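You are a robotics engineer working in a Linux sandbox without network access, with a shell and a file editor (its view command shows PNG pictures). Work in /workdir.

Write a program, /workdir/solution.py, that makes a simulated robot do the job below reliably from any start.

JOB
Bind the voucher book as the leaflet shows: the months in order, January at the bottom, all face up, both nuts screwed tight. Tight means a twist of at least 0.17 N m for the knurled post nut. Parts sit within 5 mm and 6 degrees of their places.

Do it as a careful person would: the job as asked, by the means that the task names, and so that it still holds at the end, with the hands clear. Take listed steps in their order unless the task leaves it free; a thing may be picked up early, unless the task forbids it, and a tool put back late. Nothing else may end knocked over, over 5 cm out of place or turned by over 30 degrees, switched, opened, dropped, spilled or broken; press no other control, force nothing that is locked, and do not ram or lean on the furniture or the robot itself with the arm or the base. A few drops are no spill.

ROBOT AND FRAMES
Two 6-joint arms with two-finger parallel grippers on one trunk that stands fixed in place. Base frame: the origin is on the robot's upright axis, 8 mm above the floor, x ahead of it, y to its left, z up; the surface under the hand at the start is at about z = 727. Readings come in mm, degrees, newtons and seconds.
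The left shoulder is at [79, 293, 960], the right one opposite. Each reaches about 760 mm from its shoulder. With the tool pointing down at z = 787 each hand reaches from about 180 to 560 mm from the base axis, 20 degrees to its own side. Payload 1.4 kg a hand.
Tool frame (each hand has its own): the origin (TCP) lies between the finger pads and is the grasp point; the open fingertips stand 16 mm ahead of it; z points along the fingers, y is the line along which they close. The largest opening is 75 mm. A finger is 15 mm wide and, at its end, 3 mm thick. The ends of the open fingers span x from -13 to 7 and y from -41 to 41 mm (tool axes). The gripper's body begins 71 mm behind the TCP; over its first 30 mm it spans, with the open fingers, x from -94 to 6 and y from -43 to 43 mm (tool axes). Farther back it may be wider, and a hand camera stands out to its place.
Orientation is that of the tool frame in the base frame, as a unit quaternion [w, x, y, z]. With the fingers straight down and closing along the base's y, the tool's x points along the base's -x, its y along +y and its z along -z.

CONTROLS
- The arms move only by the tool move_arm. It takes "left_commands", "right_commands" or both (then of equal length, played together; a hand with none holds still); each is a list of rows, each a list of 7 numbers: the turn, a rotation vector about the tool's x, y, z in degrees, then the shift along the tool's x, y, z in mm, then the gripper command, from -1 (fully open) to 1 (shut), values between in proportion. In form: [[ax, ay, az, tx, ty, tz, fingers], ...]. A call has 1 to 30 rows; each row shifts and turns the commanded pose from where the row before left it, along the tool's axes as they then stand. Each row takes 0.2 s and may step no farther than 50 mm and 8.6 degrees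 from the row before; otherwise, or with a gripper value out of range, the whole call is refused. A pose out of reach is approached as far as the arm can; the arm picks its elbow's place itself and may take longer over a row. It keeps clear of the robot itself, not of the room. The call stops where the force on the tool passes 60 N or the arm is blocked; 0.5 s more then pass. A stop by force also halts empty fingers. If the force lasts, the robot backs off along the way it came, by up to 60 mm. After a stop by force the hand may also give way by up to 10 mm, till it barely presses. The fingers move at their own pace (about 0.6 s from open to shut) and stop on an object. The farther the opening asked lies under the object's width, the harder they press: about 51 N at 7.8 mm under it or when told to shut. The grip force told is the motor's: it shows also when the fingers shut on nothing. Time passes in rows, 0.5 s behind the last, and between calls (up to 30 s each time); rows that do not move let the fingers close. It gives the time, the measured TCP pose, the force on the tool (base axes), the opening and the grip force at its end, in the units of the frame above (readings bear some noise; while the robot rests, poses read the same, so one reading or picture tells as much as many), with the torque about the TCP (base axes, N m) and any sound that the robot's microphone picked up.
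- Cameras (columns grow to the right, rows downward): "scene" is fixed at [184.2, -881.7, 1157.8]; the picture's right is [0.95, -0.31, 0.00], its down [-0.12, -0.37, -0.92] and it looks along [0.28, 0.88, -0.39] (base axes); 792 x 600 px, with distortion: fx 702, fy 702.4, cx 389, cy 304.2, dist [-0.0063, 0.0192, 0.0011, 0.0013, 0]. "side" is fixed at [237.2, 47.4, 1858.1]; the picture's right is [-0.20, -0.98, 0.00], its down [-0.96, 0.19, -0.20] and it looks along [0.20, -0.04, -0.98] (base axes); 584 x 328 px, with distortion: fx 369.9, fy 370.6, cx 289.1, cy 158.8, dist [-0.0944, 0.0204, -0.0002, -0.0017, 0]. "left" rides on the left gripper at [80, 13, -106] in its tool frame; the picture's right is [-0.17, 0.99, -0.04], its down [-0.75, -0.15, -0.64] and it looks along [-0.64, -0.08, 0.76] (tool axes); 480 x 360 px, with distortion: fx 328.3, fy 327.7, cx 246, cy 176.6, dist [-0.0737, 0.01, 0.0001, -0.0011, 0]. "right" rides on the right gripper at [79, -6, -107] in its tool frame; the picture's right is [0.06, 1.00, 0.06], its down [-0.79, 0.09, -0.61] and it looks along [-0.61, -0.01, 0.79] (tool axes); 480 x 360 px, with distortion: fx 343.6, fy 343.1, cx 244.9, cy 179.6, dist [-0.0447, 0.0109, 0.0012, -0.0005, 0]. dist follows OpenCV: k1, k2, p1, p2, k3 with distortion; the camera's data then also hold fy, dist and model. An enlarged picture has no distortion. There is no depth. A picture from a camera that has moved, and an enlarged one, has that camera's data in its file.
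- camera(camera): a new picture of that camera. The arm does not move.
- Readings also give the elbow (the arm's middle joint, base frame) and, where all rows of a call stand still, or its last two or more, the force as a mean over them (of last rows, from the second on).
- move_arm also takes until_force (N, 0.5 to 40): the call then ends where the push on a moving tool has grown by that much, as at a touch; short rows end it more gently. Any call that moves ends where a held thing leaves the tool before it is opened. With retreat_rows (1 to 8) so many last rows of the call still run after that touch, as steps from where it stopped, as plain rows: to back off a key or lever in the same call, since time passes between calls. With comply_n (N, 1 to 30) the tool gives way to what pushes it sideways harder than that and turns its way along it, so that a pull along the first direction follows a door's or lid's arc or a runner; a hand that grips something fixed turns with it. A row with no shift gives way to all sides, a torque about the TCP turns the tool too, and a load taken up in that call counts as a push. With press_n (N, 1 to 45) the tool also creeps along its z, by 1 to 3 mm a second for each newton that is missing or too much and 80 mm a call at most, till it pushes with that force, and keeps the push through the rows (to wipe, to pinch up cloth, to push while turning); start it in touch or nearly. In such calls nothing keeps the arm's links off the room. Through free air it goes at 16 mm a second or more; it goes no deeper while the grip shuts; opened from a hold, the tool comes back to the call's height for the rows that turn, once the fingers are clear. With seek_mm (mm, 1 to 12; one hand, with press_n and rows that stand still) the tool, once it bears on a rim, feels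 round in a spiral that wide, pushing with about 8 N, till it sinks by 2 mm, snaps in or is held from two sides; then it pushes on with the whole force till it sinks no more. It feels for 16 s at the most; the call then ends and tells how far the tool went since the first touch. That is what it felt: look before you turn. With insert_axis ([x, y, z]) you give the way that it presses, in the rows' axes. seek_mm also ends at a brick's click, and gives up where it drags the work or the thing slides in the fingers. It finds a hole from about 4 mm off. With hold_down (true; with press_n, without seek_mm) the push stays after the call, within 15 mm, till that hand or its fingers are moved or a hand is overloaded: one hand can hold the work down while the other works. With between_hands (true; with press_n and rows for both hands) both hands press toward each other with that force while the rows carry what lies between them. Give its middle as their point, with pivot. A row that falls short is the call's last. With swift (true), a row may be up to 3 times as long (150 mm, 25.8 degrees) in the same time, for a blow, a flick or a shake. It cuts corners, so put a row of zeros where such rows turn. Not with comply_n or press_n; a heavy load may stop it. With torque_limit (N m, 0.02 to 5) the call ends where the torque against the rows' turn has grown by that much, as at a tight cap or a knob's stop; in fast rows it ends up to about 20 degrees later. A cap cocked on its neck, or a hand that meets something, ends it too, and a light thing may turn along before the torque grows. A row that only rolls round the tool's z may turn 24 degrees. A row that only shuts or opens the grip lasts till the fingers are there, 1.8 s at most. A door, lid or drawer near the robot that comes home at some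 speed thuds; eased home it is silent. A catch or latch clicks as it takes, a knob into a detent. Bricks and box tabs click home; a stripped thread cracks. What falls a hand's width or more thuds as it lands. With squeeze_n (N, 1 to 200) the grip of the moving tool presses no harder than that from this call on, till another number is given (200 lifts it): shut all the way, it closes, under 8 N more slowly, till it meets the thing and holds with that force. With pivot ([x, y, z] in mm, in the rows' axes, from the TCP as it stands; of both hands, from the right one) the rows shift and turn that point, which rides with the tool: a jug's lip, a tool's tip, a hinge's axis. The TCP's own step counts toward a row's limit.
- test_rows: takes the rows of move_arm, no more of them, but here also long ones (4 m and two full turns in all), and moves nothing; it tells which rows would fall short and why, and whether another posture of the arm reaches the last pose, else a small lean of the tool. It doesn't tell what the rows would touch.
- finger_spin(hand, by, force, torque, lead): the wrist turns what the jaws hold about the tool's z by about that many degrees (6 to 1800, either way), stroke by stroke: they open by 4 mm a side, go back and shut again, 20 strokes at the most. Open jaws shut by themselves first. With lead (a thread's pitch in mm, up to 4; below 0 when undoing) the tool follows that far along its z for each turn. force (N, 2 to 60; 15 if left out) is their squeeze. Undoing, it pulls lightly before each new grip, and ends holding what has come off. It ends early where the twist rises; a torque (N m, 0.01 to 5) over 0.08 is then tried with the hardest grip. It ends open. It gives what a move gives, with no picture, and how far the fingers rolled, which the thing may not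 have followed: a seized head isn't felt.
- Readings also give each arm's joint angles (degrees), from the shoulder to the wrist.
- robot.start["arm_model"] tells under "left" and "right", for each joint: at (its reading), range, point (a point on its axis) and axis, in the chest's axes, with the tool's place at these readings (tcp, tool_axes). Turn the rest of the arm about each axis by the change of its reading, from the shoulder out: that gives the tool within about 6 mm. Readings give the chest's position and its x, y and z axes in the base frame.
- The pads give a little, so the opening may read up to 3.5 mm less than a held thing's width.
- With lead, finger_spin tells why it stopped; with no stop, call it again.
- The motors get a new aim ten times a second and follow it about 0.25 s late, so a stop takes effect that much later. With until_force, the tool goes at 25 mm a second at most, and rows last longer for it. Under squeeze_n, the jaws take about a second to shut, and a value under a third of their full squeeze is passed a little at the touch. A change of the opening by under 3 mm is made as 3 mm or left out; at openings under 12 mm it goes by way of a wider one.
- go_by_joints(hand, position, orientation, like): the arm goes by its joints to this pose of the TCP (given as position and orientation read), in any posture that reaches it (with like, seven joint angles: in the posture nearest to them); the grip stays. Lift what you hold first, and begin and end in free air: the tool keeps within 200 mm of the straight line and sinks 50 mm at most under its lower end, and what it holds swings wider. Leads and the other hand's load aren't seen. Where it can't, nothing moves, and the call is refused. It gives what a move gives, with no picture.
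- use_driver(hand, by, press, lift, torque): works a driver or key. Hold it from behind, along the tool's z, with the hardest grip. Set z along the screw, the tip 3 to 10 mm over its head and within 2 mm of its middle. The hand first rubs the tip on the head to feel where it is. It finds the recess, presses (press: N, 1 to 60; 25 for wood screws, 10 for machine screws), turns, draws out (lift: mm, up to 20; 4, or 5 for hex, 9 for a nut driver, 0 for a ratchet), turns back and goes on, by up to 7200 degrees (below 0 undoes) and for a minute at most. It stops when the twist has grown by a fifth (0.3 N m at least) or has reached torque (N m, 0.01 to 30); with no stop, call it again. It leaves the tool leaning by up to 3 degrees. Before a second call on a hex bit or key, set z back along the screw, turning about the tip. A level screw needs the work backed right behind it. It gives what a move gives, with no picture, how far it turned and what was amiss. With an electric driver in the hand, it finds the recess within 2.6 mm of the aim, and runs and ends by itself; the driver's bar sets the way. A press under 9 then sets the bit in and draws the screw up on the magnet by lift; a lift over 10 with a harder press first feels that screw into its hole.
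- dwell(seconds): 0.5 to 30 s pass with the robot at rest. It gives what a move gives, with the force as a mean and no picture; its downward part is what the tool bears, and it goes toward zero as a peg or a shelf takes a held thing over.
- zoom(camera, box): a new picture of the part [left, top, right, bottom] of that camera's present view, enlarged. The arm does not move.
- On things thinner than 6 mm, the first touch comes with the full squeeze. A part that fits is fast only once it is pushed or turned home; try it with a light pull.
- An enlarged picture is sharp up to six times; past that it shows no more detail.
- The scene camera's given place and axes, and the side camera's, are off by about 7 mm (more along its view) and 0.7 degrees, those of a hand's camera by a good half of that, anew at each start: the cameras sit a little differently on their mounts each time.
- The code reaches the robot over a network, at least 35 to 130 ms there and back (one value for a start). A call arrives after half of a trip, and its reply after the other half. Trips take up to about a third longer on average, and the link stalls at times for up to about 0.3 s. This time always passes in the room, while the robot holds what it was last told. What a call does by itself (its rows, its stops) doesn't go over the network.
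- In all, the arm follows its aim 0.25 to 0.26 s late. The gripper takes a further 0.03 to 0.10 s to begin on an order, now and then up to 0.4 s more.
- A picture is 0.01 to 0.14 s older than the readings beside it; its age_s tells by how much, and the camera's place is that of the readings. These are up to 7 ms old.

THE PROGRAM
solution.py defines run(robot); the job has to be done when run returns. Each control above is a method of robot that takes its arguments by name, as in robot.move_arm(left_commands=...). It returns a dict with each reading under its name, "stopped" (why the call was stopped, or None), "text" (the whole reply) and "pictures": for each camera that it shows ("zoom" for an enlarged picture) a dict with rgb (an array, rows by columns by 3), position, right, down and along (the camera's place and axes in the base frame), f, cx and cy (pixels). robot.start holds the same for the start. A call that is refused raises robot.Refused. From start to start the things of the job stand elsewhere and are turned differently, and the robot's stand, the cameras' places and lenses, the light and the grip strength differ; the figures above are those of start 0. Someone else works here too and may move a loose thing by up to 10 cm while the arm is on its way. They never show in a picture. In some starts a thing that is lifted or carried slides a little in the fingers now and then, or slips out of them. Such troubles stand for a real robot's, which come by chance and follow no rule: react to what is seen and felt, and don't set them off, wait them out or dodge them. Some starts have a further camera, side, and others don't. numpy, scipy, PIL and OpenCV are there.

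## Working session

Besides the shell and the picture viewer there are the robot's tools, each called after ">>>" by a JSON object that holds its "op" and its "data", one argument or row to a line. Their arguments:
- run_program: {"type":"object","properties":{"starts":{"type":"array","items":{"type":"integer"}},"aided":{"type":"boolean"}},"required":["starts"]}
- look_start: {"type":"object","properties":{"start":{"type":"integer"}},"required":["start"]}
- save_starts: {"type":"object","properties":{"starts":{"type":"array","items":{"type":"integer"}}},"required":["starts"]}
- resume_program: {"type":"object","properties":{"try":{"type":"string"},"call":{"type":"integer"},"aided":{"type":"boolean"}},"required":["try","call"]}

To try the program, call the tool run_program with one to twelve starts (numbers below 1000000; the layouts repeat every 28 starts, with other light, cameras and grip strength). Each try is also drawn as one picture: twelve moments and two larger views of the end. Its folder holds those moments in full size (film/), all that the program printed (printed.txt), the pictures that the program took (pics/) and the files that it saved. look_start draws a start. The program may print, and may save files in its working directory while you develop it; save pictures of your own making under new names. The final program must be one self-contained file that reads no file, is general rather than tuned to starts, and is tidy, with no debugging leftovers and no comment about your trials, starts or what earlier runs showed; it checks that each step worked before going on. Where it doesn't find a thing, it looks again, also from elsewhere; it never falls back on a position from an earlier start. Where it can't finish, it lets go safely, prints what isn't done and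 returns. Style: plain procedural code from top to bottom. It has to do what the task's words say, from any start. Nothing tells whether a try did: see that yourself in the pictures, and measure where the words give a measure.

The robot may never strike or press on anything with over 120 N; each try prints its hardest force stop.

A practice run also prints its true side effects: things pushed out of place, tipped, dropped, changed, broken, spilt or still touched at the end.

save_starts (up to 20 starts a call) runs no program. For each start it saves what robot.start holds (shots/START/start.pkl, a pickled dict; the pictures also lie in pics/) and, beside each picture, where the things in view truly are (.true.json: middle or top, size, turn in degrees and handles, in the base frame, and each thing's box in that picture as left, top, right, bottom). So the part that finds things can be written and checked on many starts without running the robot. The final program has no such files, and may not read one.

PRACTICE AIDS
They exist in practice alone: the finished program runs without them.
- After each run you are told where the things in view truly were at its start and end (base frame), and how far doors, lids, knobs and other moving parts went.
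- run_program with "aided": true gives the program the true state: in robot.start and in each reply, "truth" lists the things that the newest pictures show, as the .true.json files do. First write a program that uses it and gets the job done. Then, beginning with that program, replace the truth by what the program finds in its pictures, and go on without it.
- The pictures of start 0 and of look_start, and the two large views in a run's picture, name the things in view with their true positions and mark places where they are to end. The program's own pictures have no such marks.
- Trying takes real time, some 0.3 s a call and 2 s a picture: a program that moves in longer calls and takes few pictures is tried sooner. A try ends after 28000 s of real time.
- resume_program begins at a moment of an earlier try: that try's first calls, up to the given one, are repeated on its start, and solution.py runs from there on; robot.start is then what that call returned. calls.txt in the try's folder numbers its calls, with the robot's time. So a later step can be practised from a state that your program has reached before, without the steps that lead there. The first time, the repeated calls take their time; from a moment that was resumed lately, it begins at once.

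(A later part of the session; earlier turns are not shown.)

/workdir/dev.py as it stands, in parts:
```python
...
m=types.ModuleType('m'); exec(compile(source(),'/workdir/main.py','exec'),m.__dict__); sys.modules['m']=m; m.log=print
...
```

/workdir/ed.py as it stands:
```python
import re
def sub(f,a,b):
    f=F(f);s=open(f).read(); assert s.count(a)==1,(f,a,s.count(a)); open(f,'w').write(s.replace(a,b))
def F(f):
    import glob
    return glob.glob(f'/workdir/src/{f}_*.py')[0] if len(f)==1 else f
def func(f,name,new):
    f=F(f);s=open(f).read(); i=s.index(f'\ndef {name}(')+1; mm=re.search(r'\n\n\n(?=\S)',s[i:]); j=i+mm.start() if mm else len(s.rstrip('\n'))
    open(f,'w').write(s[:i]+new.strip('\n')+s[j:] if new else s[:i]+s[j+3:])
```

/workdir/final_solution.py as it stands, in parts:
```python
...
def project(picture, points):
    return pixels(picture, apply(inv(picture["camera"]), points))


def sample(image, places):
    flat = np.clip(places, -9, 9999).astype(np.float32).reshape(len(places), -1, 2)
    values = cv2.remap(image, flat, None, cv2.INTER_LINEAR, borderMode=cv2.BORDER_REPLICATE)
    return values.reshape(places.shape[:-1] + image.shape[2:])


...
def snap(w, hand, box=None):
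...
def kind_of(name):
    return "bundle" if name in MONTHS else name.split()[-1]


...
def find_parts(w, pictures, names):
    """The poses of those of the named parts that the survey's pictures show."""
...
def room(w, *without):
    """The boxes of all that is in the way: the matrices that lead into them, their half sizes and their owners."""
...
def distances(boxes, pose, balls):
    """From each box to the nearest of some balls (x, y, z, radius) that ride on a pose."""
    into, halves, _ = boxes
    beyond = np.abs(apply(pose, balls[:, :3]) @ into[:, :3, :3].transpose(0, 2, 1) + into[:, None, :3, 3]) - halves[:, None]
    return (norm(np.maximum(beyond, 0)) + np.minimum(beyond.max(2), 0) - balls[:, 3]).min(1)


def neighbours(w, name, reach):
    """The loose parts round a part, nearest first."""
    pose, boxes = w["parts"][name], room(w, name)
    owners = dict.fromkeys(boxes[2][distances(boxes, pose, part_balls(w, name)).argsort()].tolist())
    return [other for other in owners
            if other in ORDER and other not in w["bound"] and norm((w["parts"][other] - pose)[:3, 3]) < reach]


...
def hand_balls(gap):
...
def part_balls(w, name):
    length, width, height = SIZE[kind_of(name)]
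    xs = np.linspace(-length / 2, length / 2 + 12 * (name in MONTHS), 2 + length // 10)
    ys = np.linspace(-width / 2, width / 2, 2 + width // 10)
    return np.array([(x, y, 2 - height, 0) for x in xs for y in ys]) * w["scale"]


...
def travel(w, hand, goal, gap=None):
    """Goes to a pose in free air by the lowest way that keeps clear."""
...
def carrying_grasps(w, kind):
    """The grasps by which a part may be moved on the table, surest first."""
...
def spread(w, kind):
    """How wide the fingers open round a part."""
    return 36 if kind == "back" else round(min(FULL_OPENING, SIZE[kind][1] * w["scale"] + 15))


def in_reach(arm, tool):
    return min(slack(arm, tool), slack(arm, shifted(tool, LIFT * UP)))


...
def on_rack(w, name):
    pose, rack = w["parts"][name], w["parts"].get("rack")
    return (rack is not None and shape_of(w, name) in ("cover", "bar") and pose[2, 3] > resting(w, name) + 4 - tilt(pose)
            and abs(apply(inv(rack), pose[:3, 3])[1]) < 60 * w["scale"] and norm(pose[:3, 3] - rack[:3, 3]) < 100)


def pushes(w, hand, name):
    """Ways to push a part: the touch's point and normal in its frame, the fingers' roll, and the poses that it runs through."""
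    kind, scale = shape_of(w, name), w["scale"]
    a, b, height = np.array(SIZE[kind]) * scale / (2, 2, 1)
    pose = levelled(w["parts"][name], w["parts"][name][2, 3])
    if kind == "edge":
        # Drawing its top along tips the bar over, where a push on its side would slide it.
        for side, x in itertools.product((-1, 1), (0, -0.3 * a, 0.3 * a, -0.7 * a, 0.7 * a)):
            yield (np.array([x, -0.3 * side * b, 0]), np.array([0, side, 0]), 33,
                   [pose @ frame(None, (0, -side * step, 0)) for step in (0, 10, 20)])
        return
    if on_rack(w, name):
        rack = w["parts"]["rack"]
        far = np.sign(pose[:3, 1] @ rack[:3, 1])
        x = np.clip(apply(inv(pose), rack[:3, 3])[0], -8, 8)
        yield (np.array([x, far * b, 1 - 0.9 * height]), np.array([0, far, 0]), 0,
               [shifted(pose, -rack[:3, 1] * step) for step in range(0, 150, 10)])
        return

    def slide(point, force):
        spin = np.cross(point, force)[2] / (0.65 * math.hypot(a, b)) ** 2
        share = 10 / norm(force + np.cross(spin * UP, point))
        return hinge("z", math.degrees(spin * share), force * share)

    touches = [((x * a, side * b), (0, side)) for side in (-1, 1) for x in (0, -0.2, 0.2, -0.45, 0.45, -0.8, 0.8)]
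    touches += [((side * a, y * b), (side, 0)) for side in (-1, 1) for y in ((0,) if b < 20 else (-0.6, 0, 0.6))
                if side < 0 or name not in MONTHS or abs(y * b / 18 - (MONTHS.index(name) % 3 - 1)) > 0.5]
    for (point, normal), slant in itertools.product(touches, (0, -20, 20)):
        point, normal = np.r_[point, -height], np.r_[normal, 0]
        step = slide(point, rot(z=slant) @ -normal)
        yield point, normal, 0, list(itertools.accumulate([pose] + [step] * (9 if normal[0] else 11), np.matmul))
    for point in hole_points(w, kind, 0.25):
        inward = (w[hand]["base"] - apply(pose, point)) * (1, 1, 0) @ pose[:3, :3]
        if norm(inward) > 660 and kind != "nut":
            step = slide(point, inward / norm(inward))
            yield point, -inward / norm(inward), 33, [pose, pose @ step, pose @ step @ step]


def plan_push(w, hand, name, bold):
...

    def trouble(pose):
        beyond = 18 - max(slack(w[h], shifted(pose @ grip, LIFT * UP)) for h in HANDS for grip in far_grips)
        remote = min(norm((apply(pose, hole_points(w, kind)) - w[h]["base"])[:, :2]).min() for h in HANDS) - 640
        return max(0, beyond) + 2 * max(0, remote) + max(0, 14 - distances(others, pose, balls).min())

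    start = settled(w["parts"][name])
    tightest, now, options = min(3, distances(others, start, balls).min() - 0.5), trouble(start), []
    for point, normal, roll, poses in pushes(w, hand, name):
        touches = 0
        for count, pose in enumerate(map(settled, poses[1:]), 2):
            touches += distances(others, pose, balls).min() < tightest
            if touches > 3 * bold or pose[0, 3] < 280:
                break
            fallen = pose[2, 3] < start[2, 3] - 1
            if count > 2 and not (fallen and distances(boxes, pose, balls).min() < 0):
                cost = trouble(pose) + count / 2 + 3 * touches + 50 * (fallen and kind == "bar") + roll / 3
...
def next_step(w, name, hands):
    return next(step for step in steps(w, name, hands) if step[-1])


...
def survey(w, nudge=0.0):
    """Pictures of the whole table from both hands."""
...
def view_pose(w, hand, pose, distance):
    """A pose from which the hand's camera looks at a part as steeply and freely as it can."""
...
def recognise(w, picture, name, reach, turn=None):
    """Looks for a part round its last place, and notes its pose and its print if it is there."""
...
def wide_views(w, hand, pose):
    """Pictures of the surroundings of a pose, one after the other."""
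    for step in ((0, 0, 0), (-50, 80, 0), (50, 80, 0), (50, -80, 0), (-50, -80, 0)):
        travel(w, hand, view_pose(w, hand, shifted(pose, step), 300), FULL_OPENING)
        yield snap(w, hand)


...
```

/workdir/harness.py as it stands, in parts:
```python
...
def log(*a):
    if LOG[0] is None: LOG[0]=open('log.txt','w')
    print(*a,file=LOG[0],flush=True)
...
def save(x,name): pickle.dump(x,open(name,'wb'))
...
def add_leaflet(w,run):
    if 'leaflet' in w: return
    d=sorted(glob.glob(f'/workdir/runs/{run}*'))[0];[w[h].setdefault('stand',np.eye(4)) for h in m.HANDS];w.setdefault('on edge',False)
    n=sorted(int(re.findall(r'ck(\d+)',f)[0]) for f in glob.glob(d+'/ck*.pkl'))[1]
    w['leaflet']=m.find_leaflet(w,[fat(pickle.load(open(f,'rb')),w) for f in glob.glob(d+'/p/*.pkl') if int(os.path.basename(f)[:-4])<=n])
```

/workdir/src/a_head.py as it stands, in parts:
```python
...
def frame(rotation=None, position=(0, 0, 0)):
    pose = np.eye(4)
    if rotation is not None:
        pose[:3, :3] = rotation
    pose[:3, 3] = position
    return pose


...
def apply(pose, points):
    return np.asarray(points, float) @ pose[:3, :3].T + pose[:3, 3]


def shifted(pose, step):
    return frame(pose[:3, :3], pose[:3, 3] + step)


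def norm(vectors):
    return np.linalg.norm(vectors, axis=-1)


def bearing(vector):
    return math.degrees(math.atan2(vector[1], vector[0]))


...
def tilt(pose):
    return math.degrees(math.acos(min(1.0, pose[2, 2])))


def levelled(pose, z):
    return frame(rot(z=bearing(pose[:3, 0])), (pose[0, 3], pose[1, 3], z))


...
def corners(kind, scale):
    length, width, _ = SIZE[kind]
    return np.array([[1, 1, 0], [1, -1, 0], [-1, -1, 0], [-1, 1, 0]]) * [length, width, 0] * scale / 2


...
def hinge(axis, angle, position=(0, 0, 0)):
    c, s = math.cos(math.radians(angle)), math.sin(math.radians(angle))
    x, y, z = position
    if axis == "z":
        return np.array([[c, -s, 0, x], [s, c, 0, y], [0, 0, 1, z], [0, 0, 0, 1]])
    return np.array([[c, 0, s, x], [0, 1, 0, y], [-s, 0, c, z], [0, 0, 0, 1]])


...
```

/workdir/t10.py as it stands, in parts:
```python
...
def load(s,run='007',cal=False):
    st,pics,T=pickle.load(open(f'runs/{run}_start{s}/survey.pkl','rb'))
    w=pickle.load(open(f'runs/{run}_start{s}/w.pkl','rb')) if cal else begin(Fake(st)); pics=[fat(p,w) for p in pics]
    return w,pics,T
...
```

View /workdir/v/a.jpg

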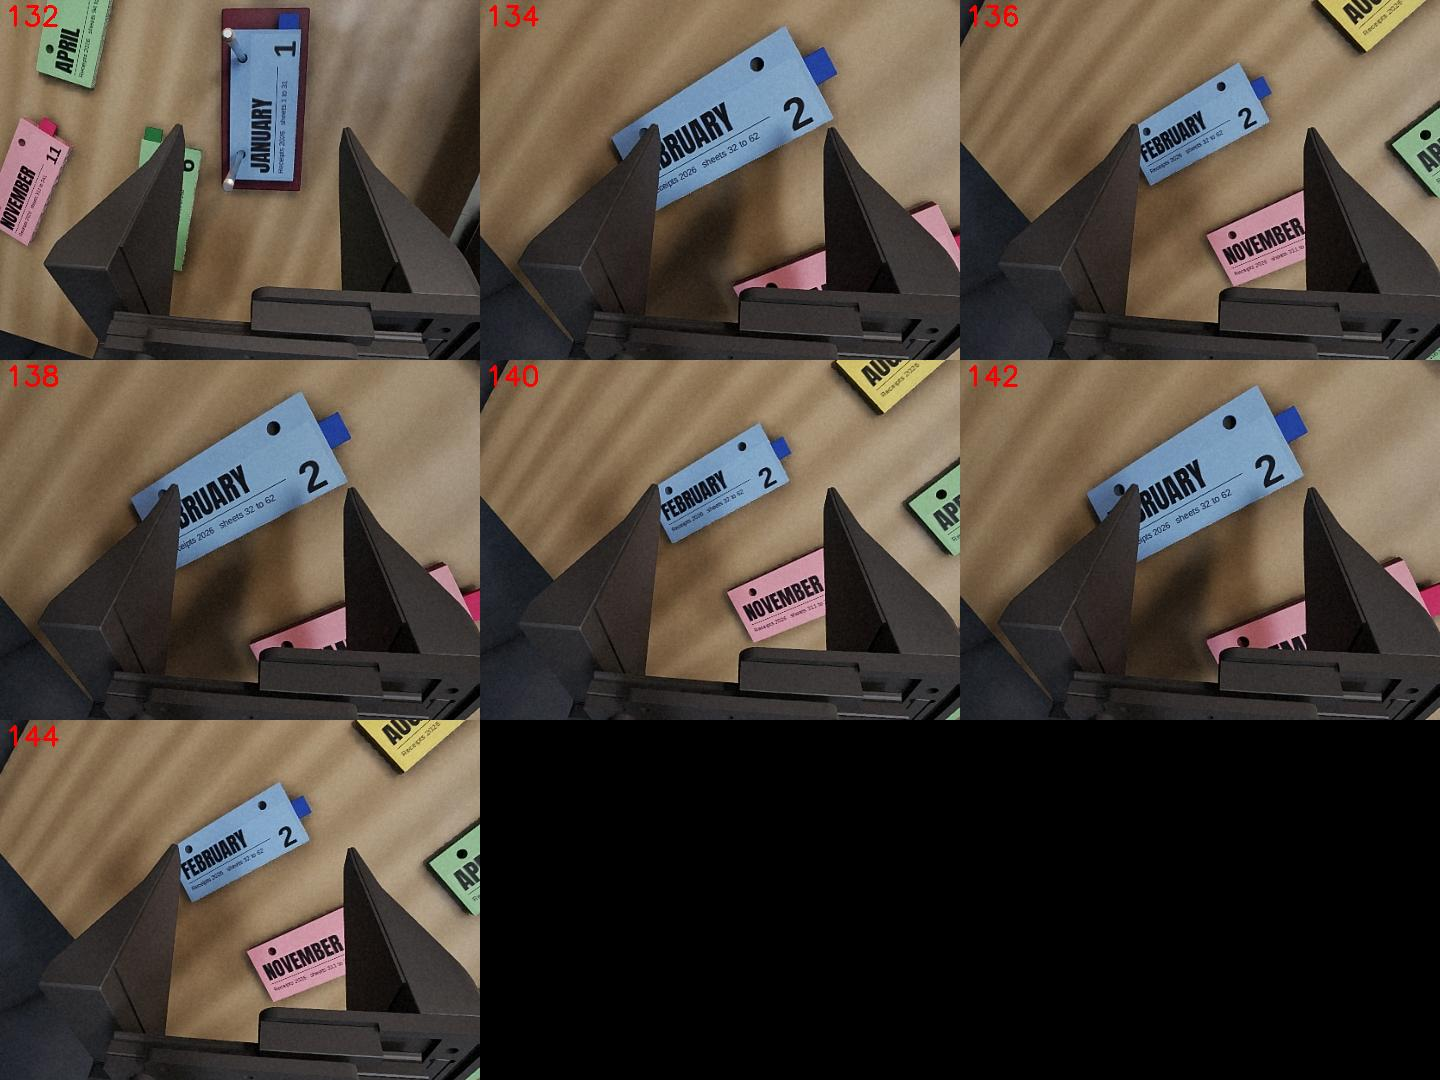

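```bash
cd /workdir && python - <<'E'
from ed import *
func('h','look','''
def look(w, hand, name, tool=None):
    """Finds a loose part from close by; if it has gone, searches round its place and then the whole table."""
    use(w, hand)
    for distance, last_try in ((195, False), (215, False), (250, True)):
        last = w["parts"][name]
        travel(w, hand, view_pose(w, hand, last, distance) if tool is None else tool, FULL_OPENING)
        close, tool = snap(w, hand), None
        seen = recognise(w, close, name, 40, 24) or recognise(w, close, name, 130)
        if not seen and not any(recognise(w, picture, name, 190) for picture in wide_views(w, hand, last)):
            w["surveys"] += 1
            if w["surveys"] <= MOST_SURVEYS:
                w["parts"].update(find_parts(w, survey(w), [part for part in ORDER if part not in w["bound"]]))
            break
        if (seen or last_try) and norm((w["parts"][name] - last)[:3, 3]) < 35:
            for other in neighbours(w, name, 125):
                if sample(close["free"], project(close, apply(w["parts"][other], corners(kind_of(other), 1)))).sum() > 2:
                    recognise(w, close, other, 50, 30)
            return
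    raise RuntimeError(f"{name} wasn't where it had been")
''')
E
grep -v "^  #" runs/054_start60/log.txt | sed -n '/^CK.*cover/,$p' | cut -c1-130 | head -24; n=$(grep -m1 "^CK.*cover" runs/054_start60/log.txt | cut -d' ' -f2); ./P 054_start60 $((n+1))-$((n+12)) 2 640
```

```text
CK 654 ('cover',) 1788
SEEN bar bar 0.72 [-0.03 -2.07 -0.31  1.09  3.42 -4.18]
SEEN second nut nut 0.79 [ 0.    0.    0.   -0.27 -1.83 -3.3 ]
SEEN first nut nut 0.75 [-0.   -0.   -0.   -0.86 -0.88  3.79]
STEP second nut carry left
STRADDLE [ 1.13 -0.62  0.57]
GRIP second nut left 23.4 24.6 [ 0.93  0.69 -0.41] 0.0
CK 667 ('cover',) 1819
SEEN first nut nut 0.61 [ 0.    0.    0.    0.64  0.1  -2.01]
SEEN first nut nut 0.57 [0.   0.   0.   1.08 0.41 2.23]
STEP first nut carry left
STRADDLE [ 0.74 -0.2   1.16]
GRIP first nut left 23.4 23.8 [-0.08 -0.8   0.02] 0.0
CK 682 ('cover',) 1848
SEEN cover cover 0.77 [ 1.14  0.26 -0.15  0.9   1.56 -0.66]
STEP cover look left
MISHAP there is no way to get at cover
CK 686 ('cover',) 1856
SEEN cover cover 0.84 [ 0.24 -0.01  0.31 -1.19 -0.26  0.16]
STEP cover look left
MISHAP there is no way to get at cover
CK 690 ('cover',) 1861
SEEN cover cover 0.81 [-0.35 -0.55 -0.06 -0.07 -0.04  0.08]
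STEP cover look left
```

View /workdir/v/a.jpg

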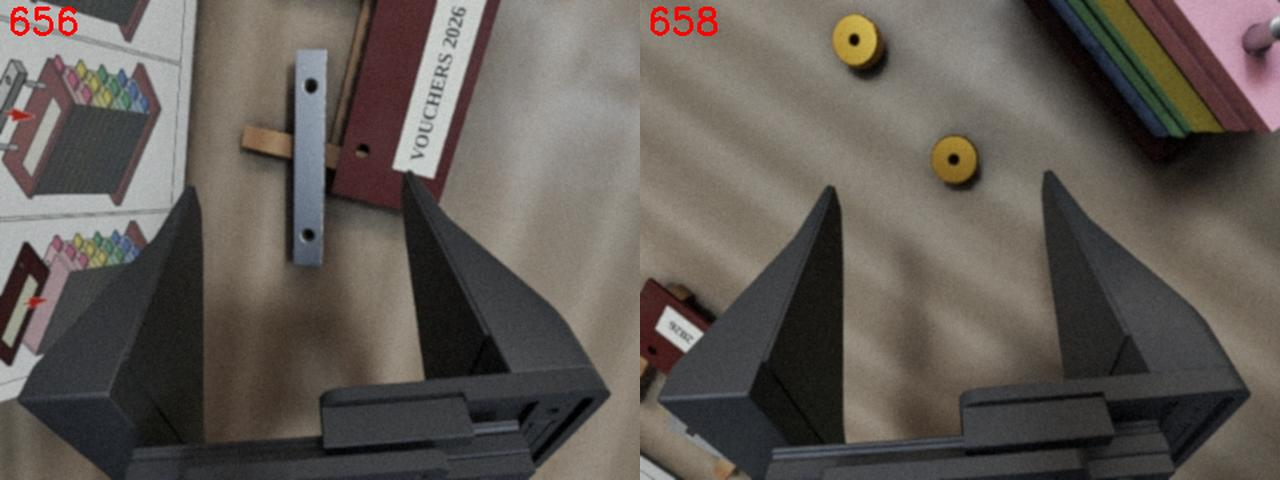

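```bash
cd /workdir && ls -t $(grep -l next_step t*.py) | head -3; cat $(ls -t $(grep -l next_step t*.py) | head -1); cat > t88.py <<'E'
from harness import *
w=pickle.load(open('runs/054_start60/ck690.pkl','rb'))
for n,p in w['parts'].items(): print(n,p[:3,3],m.bearing(p[:3,0]),m.tilt(p),n in('cover','bar') and m.on_rack(w,n))
print(w['table'],w['scale'])
for name in('cover','bar'):
  boxes=m.room(w,name);pose=w['parts'][name]
  for h in m.HANDS:
    print(name,h,[(round(m.in_reach(w[h],pose@g)),round((d:=m.distances(boxes,pose@g,m.hand_balls(m.spread(w,name)))).min()),str(boxes[2][d.argmin()])) for g in m.carrying_grasps(w,name) if m.in_reach(w[h],pose@g)>-5])
E
python t88.py
```

```text
t63.py
t50.py
t42.py
from dev import *
from m import *
for d,n,name,hands in (('045_start9',97,'January',['right','left']),('045_start9',143,'January',['left','right']),('045_start16',1442,'second nut',['left','right']),('045_start16',1442,'second nut',['right','left'])):
    w=pickle.load(open(f'runs/{d}/ck{n}.pkl','rb'));t=time.time()
    deed,hand,part,plan=next_step(w,name,hands);print(d,n,w['parts'][name][:3,3],deed,hand,part,plan[-1][:3,3],bearing(plan[-1][:3,0]),time.time()-t)
    if n==143:
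        T=w['parts'][name]@binding_grasps(w,'bundle')[0];print(distances(room(w,name),T,hand_balls(69))[0],distances(room(w,name),aimed(w,'left'),hand_balls(69))[0])
# how near did past poses come to the trunk
for d in sorted(glob.glob('runs/045_start1*')):
    ck=sorted(glob.glob(d+'/ck*.pkl'),key=lambda f:int(f.split('ck')[1][:-4]));w=pickle.load(open(ck[-1],'rb'));b=room(w);D=[]
    for f in glob.glob(d+'/p/*.pkl'):
        p=pickle.load(open(f,'rb'));D.append((round(distances(b,to_true(w[p['hand']],p['read']),hand_balls(round(p['gap'])))[0]),p['n']))
    print(d,sorted(D)[:5])
back [313.53 181.02 747.72] -104.45380486400305 0.0 False
cover [614.   108.13 755.38] -91.41442970967758 0.9402206061392882 True
bar [654.33 154.52 759.29] -80.13361155829357 1.8126497175817144 True
first nut [452.52 359.32 755.11] 29.889287552104527 0.0 False
second nut [496.83 330.24 755.11] 15.081661242773489 0.0 False
rack [633.19 107.31 753.24] -91.57193666202099 0.0 False
742.0678434870065 0.931381660243147
cover left []
cover right []
bar left [(9, 0, 'cover')]
bar right []
```

```bash
cd /workdir && cat > fz.py <<'E'
from harness import *
import copy
m.log=lambda *a:None
def state(d,name):
    for l in open(d+'/log.txt'):
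        if l.startswith('CK') and name in l:
            w=pickle.load(open(f'{d}/ck{l.split()[1]}.pkl','rb'));add_leaflet(w,d[5:]);w.setdefault('on edge',False);return w
def states(name):
    f=f'st_{name}.pkl'
    if not os.path.exists(f):
        S=[(d[5:],state(d,name)) for d in sorted(glob.glob('runs/04[359]_start*')+glob.glob('runs/05[34]_start*'))]
        S=[(d,w) for d,w in S if w]
        for d,w in S: w['prints']={}
        save(S,f)
    return pickle.load(open(f,'rb'))
def play(w,names):
    out=[]
    for name in names:
        for k in range(26):
            nearer=m.HANDS[int(w['parts'][name][1,3]<0)]
            deed,hand,part,plan=m.next_step(w,name,[nearer,m.OTHER[nearer]]);out.append(f'{part[:3]}:{deed[0]}{hand[0]}')
            if deed=='look': return False,out
            if deed=='bind': break
            w['parts'][part]=plan[1]
            if part=='back': break
        else: return False,out
        if name in m.ORDER:
            w['bound'].append(name); del w['parts'][name]
    return True,out
def free(w,n):
    return m.distances(m.room(w,n,*(['rack'] if n in('cover','bar') else [])),w['parts'][n],m.part_balls(w,n)).min()>1.5
def rack_case(i):
    S=states('cover');rng=np.random.default_rng(i);d,w=S[i%len(S)]
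    n=('bar','cover')[int(rng.random()<.4)];p0=w['parts'][n]
    for _ in range(99):
        w['parts'][n]=m.levelled(p0,p0[2,3])@m.hinge('z',rng.uniform(-25,25),(rng.uniform(-45,45),rng.uniform(-28,28),0))
        if free(w,n) and free(w,'bar') and m.on_rack(w,n): break
    else: w['parts'][n]=p0
    return d,n,w
if __name__=='__main__':
    for i in eval(sys.argv[1]):
        d,n,w=rack_case(i);t=time.time();at=[(w['parts'][x][:2,3].round(),round(m.bearing(w['parts'][x][:3,0]))) for x in('cover','bar')]
        ok,out=play(w,['cover','bar']);print(i,'ok' if ok else 'DEAD',d,n,*[x for a in at for x in a],*out,round(time.time()-t),flush=True)
E
time python -c "
from fz import *
print(len(states('cover')))"; (timeout 400 python fz.py "range(0,400,2)" > f0.txt &  timeout 400 python fz.py "range(1,400,2)" > f1.txt; wait); cat f0.txt f1.txt | wc -l; grep -h DEAD f0.txt f1.txt | cut -c1-200
```

```text
40
400
4 DEAD 043_start6 bar [638.   4.] -105 [668. -50.] -107 sec:cl cov:ll 1
48 DEAD 045_start12 cover [634.  16.] -75 [686.  25.] -79 cov:ll 1
72 DEAD 054_start62 bar [639.   4.] -104 [714.  -2.] -96 cov:pl cov:cr cov:bl bar:lr 1
80 DEAD 043_start1 bar [596.  49.] -96 [668.  84.] -122 fir:cl cov:ll 2
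132 DEAD 045_start16 cover [625. -75.] -85 [674. -50.] -94 fir:cr cov:lr 1
140 DEAD 049_start35 bar [641. 115.] 92 [690.  98.] -85 cov:ll 0
154 DEAD 054_start67 bar [639.  73.] 83 [685.  94.] -91 cov:ll 1
180 DEAD 049_start35 bar [641. 115.] 92 [689. 112.] -82 cov:ll 0
192 DEAD 054_start62 bar [639.   4.] -104 [696.  32.] -102 sec:cl cov:ll 2
200 DEAD 043_start1 bar [596.  49.] -96 [645.  88.] -90 fir:cl cov:ll 2
216 DEAD 049_start28 bar [639.  27.] 100 [716.  56.] -73 cov:pl cov:cl cov:bl bar:ll 1
234 DEAD 054_start67 bar [639.  73.] 83 [690.  86.] -101 cov:ll 1
240 DEAD 043_start1 bar [596.  49.] -96 [648.  85.] -97 fir:cl cov:ll 2
256 DEAD 049_start28 bar [639.  27.] 100 [695.  54.] -102 sec:cl cov:ll 1
274 DEAD 054_start67 bar [639.  73.] 83 [724. 100.] -88 cov:pl cov:cl cov:bl bar:ll 1
288 DEAD 045_start12 bar [623.  15.] -80 [714.  -8.] -86 cov:pl cov:cl cov:bl bar:lr 1
290 DEAD 045_start14 cover [612. 156.] 90 [662. 173.] -77 fir:cl sec:cl cov:ll 2
300 DEAD 049_start35 bar [641. 115.] 92 [692. 127.] -88 cov:ll 1
312 DEAD 054_start62 bar [639.   4.] -104 [685.  12.] -104 sec:cl cov:ll 2
374 DEAD 045_start19 cover [647. -85.] -111 [ 680. -121.] -111 cov:lr 0
384 DEAD 049_start9 bar [629. 126.] 122 [648. 178.] -61 fir:cl cov:ll 1
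7 DEAD 045_start11 bar [636.  70.] 82 [686.  36.] -83 cov:ll 1
27 DEAD 053_start35 bar [643. 114.] 91 [696. 149.] -101 cov:ll 0
31 DEAD 054_start60 bar [613. 108.] -92 [652. 139.] -101 sec:cl fir:cl cov:ll 2
41 DEAD 043_start2 bar [616.  15.] -117 [705.  30.] -85 cov:cr cov:bl bar:ll 1
67 DEAD 053_start35 bar [643. 114.] 91 [694. 121.] -87 cov:ll 0
109 DEAD 054_start29 bar [596.  52.] -96 [646.  26.] -81 fir:cl cov:ll 2
131 DEAD 045_start15 bar [602. 223.] 98 [646. 226.] -77 sec:cl cov:ll 1
187 DEAD 053_start35 cover [654. 114.] 84 [705. 115.] -92 cov:ll 1
203 DEAD 043_start5 bar [600. 186.] -76 [629. 238.] -77 cov:ll 1
225 DEAD 053_start29 bar [596.  52.] -96 [636.   3.] -101 fir:cl cov:ll 2
253 DEAD 045_start17 cover [615. -61.] -104 [ 652. -114.] -111 cov:lr 1
269 DEAD 054_start29 cover [620.  73.] -99 [658.  47.] -98 fir:cl cov:ll 2
271 DEAD 054_start60 bar [613. 108.] -92 [639. 143.] -63 sec:cl fir:cl cov:ll 3
275 DEAD 054_start68 bar [626.  14.] -80 [674.  54.] -90 cov:ll 1
277 DEAD 054_start71 bar [602. 223.] 98 [646. 224.] -78 sec:cl cov:ll 2
291 DEAD 045_start15 cover [624. 186.] 100 [665. 231.] -82 cov:ll 1
343 DEAD 049_start46 bar [620.  21.] -90 [670.  56.] -87 sec:cl fir:cl cov:ll 2
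345 DEAD 053_start29 bar [596.  52.] -96 [636.  22.] -103 fir:cl cov:ll 2
real	0m22.998s
user	0m20.604s
sys	0m1.450s
```

```bash
cd /workdir && python - <<'E'
from ed import *
sub('g','def pushes(w, hand, name):','def pushes(w, hand, name, bold):')
sub('g','''               [shifted(pose, -rack[:3, 1] * step) for step in range(0, 150, 10)])
        return
''','''               [shifted(pose, -rack[:3, 1] * step) for step in range(0, 150, 10)])
        if not bold:
            return
''')
sub('g','if norm(inward) > 660 and kind != "nut":','if (norm(inward) > 660 or bold) and kind != "nut":')
sub('g','in pushes(w, hand, name):','in pushes(w, hand, name, bold):')
E
D=$(grep -h DEAD f0.txt f1.txt | cut -d' ' -f1 | tr '\n' ','); echo $D > dead1.txt; python fz.py "[$D]" | cut -c1-220
```

```text
4 ok 043_start6 bar [638.   4.] -105 [668. -50.] -107 cov:pl cov:cl cov:bl bar:pr bar:cr bar:bl 2
48 ok 045_start12 cover [634.  16.] -75 [686.  25.] -79 cov:pl cov:cl cov:bl bar:pl bar:cl bar:bl 2
72 ok 054_start62 bar [639.   4.] -104 [714.  -2.] -96 cov:pl cov:cr cov:bl bar:pr bar:cr bar:bl 1
80 ok 043_start1 bar [596.  49.] -96 [668.  84.] -122 cov:pl cov:bl bar:pl bar:cl bar:bl 1
132 ok 045_start16 cover [625. -75.] -85 [674. -50.] -94 cov:pr cov:cr cov:bl bar:pr bar:cr bar:bl 2
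140 ok 049_start35 bar [641. 115.] 92 [690.  98.] -85 cov:pl cov:cl cov:bl bar:pl bar:cl bar:bl 2
154 ok 054_start67 bar [639.  73.] 83 [685.  94.] -91 cov:pl cov:cl cov:bl bar:pl bar:bl 2
180 ok 049_start35 bar [641. 115.] 92 [689. 112.] -82 cov:pl cov:cl cov:bl bar:pl bar:cl bar:bl 2
192 ok 054_start62 bar [639.   4.] -104 [696.  32.] -102 cov:pl cov:cl cov:bl bar:pl bar:cl bar:bl 1
200 ok 043_start1 bar [596.  49.] -96 [645.  88.] -90 cov:pl cov:cl cov:bl bar:pl bar:bl 1
216 ok 049_start28 bar [639.  27.] 100 [716.  56.] -73 cov:pl cov:cl cov:bl bar:pl bar:cl bar:bl 1
234 ok 054_start67 bar [639.  73.] 83 [690.  86.] -101 cov:pl cov:cl cov:bl bar:pl bar:bl 2
240 ok 043_start1 bar [596.  49.] -96 [648.  85.] -97 cov:pl cov:cl cov:bl bar:pl bar:cl bar:bl 2
256 ok 049_start28 bar [639.  27.] 100 [695.  54.] -102 cov:pl cov:cl cov:bl bar:pl bar:cr bar:bl 2
274 ok 054_start67 bar [639.  73.] 83 [724. 100.] -88 cov:pl cov:cl cov:bl bar:pl bar:pl bar:cl bar:bl 3
288 ok 045_start12 bar [623.  15.] -80 [714.  -8.] -86 cov:pl cov:cl cov:bl bar:pr bar:pl bar:cl bar:bl 2
290 ok 045_start14 cover [612. 156.] 90 [662. 173.] -77 cov:pl cov:cl cov:bl bar:cl bar:bl 2
300 ok 049_start35 bar [641. 115.] 92 [692. 127.] -88 cov:pl cov:cl cov:bl bar:pl bar:bl 2
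312 ok 054_start62 bar [639.   4.] -104 [685.  12.] -104 cov:pl cov:cr cov:bl bar:pl bar:cl bar:bl 2
374 ok 045_start19 cover [647. -85.] -111 [ 680. -121.] -111 cov:pr cov:cr cov:bl bar:cr bar:bl 2
384 ok 049_start9 bar [629. 126.] 122 [648. 178.] -61 cov:pl cov:cl cov:bl bar:cl bar:bl 1
7 ok 045_start11 bar [636.  70.] 82 [686.  36.] -83 cov:pl cov:cl cov:bl bar:pl bar:cl bar:bl 2
27 ok 053_start35 bar [643. 114.] 91 [696. 149.] -101 cov:pl cov:cl cov:bl bar:pl bar:bl 2
31 ok 054_start60 bar [613. 108.] -92 [652. 139.] -101 cov:pl cov:cl cov:bl bar:pl bar:bl 2
41 ok 043_start2 bar [616.  15.] -117 [705.  30.] -85 cov:cr cov:bl bar:pl bar:cl bar:bl 1
67 ok 053_start35 bar [643. 114.] 91 [694. 121.] -87 cov:pl cov:cl cov:bl bar:pl bar:bl 2
109 ok 054_start29 bar [596.  52.] -96 [646.  26.] -81 cov:pl cov:cl cov:bl bar:pl bar:cl bar:bl 1
131 ok 045_start15 bar [602. 223.] 98 [646. 226.] -77 cov:pl cov:cl cov:bl bar:cl bar:bl 2
187 ok 053_start35 cover [654. 114.] 84 [705. 115.] -92 cov:pl cov:cl cov:bl bar:pl bar:bl 2
203 ok 043_start5 bar [600. 186.] -76 [629. 238.] -77 cov:pl cov:bl bar:cl bar:bl 1
225 ok 053_start29 bar [596.  52.] -96 [636.   3.] -101 cov:pl cov:cl cov:bl bar:pl bar:cl bar:bl 2
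253 ok 045_start17 cover [615. -61.] -104 [ 652. -114.] -111 cov:pr cov:cr cov:bl bar:cr bar:bl 2
269 ok 054_start29 cover [620.  73.] -99 [658.  47.] -98 cov:pl cov:cl cov:bl bar:pl bar:cl bar:bl 2
271 ok 054_start60 bar [613. 108.] -92 [639. 143.] -63 cov:pl cov:cl cov:bl bar:cl bar:bl 2
275 ok 054_start68 bar [626.  14.] -80 [674.  54.] -90 cov:pl cov:cl cov:bl bar:pl bar:cl bar:bl 2
277 ok 054_start71 bar [602. 223.] 98 [646. 224.] -78 cov:pl cov:cl cov:bl bar:cl bar:bl 2
291 ok 045_start15 cover [624. 186.] 100 [665. 231.] -82 cov:pl cov:cl cov:bl bar:pl bar:bl 1
343 ok 049_start46 bar [620.  21.] -90 [670.  56.] -87 cov:pl cov:cl cov:bl bar:pl bar:cl bar:bl 2
345 ok 053_start29 bar [596.  52.] -96 [636.  22.] -103 cov:pl cov:cl cov:bl bar:pl bar:cl bar:bl 2
```

```bash
cd /workdir && cat > fz2.py <<'E'
from fz import *
def case(i):
    S=states('back');rng=np.random.default_rng(i);d,w=S[i%len(S)];moved=[]
    c=w['parts']['back'][:3,3];G=m.hinge('z',rng.uniform(-4,4),c+(rng.uniform(-15,12),rng.uniform(-25,25),0))@m.frame(None,-c)
    w['parts']={k:G@v for k,v in w['parts'].items()};w['leaflet']=(G@w['leaflet'][0],w['leaflet'][1])
    for n in rng.choice(m.MONTHS+m.NUTS+('back',),8,replace=False).tolist():
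        p0=w['parts'][n];far=min(m.norm((p0[:3,3]-w[h]['base'])[:2]) for h in m.HANDS)
        for _ in range(99):
            w['parts'][n]=p=p0@m.hinge('z',rng.uniform(-35,35),rng.uniform(0,70)*m.rot(z=rng.uniform(0,360))[:,0])
            if free(w,n) and p[0,3]>250 and min(m.norm((p[:3,3]-w[h]['base'])[:2]) for h in m.HANDS)<max(far,700): break
        else: w['parts'][n]=p0
    return d,w
if __name__=='__main__':
    for i in eval(sys.argv[1]):
        d,w=case(i);t=time.time()
        ok,out=play(w,('back',)+m.ORDER);n=(m.ORDER+('back',))[len(w['bound'])]
        print(i,'ok' if ok else 'DEAD',d,len(out),*([] if ok else [n,w['parts'][n][:2,3],round(m.bearing(w['parts'][n][:3,0])),*out[-7:]]),round(time.time()-t),flush=True)
E
python -c "
from fz import *
print(len(states('back')))"; (timeout 540 python fz2.py "range(0,400,2)" > f0.txt &  timeout 540 python fz2.py "range(1,400,2)" > f1.txt; wait); cat f0.txt f1.txt | wc -l; grep -h DEAD f0.txt f1.txt | cut -c1-200
```

```text
42
46
```

```bash
cd /workdir && cat > t89.py <<'E'
from harness import *
d='runs/'+sys.argv[1];name=sys.argv[2];m.log=lambda *a:None
for l in open(d+'/log.txt'):
    if l.startswith('CK'): ck=int(l.split()[1]);w=None
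    if l.startswith('SEEN '+name):
        if w is None: w=pickle.load(open(f'{d}/ck{ck}.pkl','rb'))
        v=np.array(re.findall(r'-?\d+\.\d*',l.split('[')[1]),float);w['parts'][name]=p=w['parts'][name]@m.frame(m.rot(*v[:3]),v[3:])
    if l.startswith('STEP '+name+' push'):
        h=l.split()[-1];deed,h,part,plan=m.next_step(w,name,[h]);way,end,press=plan
        tip=lambda t:m.apply(m.inv(p),m.apply(t,(0,0,16)))[:2].round()
        print(ck,p[:3,3].round(),round(m.bearing(p[:3,0])),'r',round(m.norm((p[:3,3]-w[h]['base'])[:2])),'press',press,tip(way[0]),tip(way[-1]),'lean',round(np.degrees(np.arccos(-way[0][2,2]))),'->',end[:2,3].round(),round(m.bearing(end[:3,0])))
E
python t89.py 054_start62 February
```

```text
132 [788. 241. 740.] -128 r 730 press 2 [ 79. -16.] [ 10. -57.] lean 42 -> [807. 271.] -164
150 [813. 269. 739.] -154 r 753 press 2 [51. 49.] [ 62. -33.] lean 55 -> [800. 292.] 164
166 [805. 299. 739.] 172 r 745 press 14 [37. 22.] [57. 19.] lean 48 -> [787. 300.] 166
177 [789. 301. 738.] 170 r 729 press 2 [ 11. -46.] [ 22. -19.] lean 52 -> [782. 287.] 179
189 [788. 289. 738.] 177 r 728 press 2 [-2. 43.] [15. -1.] lean 52 -> [779. 326.] 167
203 [791. 322. 737.] 163 r 732 press 2 [ 28. -47.] [42. -9.] lean 52 -> [782. 307.] -179
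216 [786. 307. 738.] 176 r 726 press 2 [ -2. -45.] [12. -9.] lean 55 -> [776. 280.] -176
228 [783. 281. 737.] -174 r 724 press 2 [11. 45.] [26.  9.] lean 52 -> [775. 303.] 171
241 [781. 300. 737.] 173 r 721 press 2 [ -2. -45.] [  8. -19.] lean 55 -> [773. 283.] 178
253 [785. 291. 740.] 180 r 725 press 2 [-2. 44.] [11.  9.] lean 52 -> [776. 318.] 172
266 [780. 315. 738.] 173 r 720 press 2 [ 11. -45.] [ 22. -19.] lean 48 -> [773. 300.] -178
278 [783. 308. 740.] -178 r 723 press 2 [-2. 44.] [ 7. 18.] lean 52 -> [777. 325.] 177
290 [779. 320. 738.] 176 r 720 press 2 [-15.  43.] [-9. 17.] lean 55 -> [774. 339.] 177
303 [776. 332. 738.] 177 r 717 press 14 [37. 23.] [56. 18.] lean 42 -> [759. 332.] 170
315 [765. 332. 739.] 168 r 705 press 2 [ -2. -47.] [27. 50.] lean 52 -> [733. 254.] -169
```

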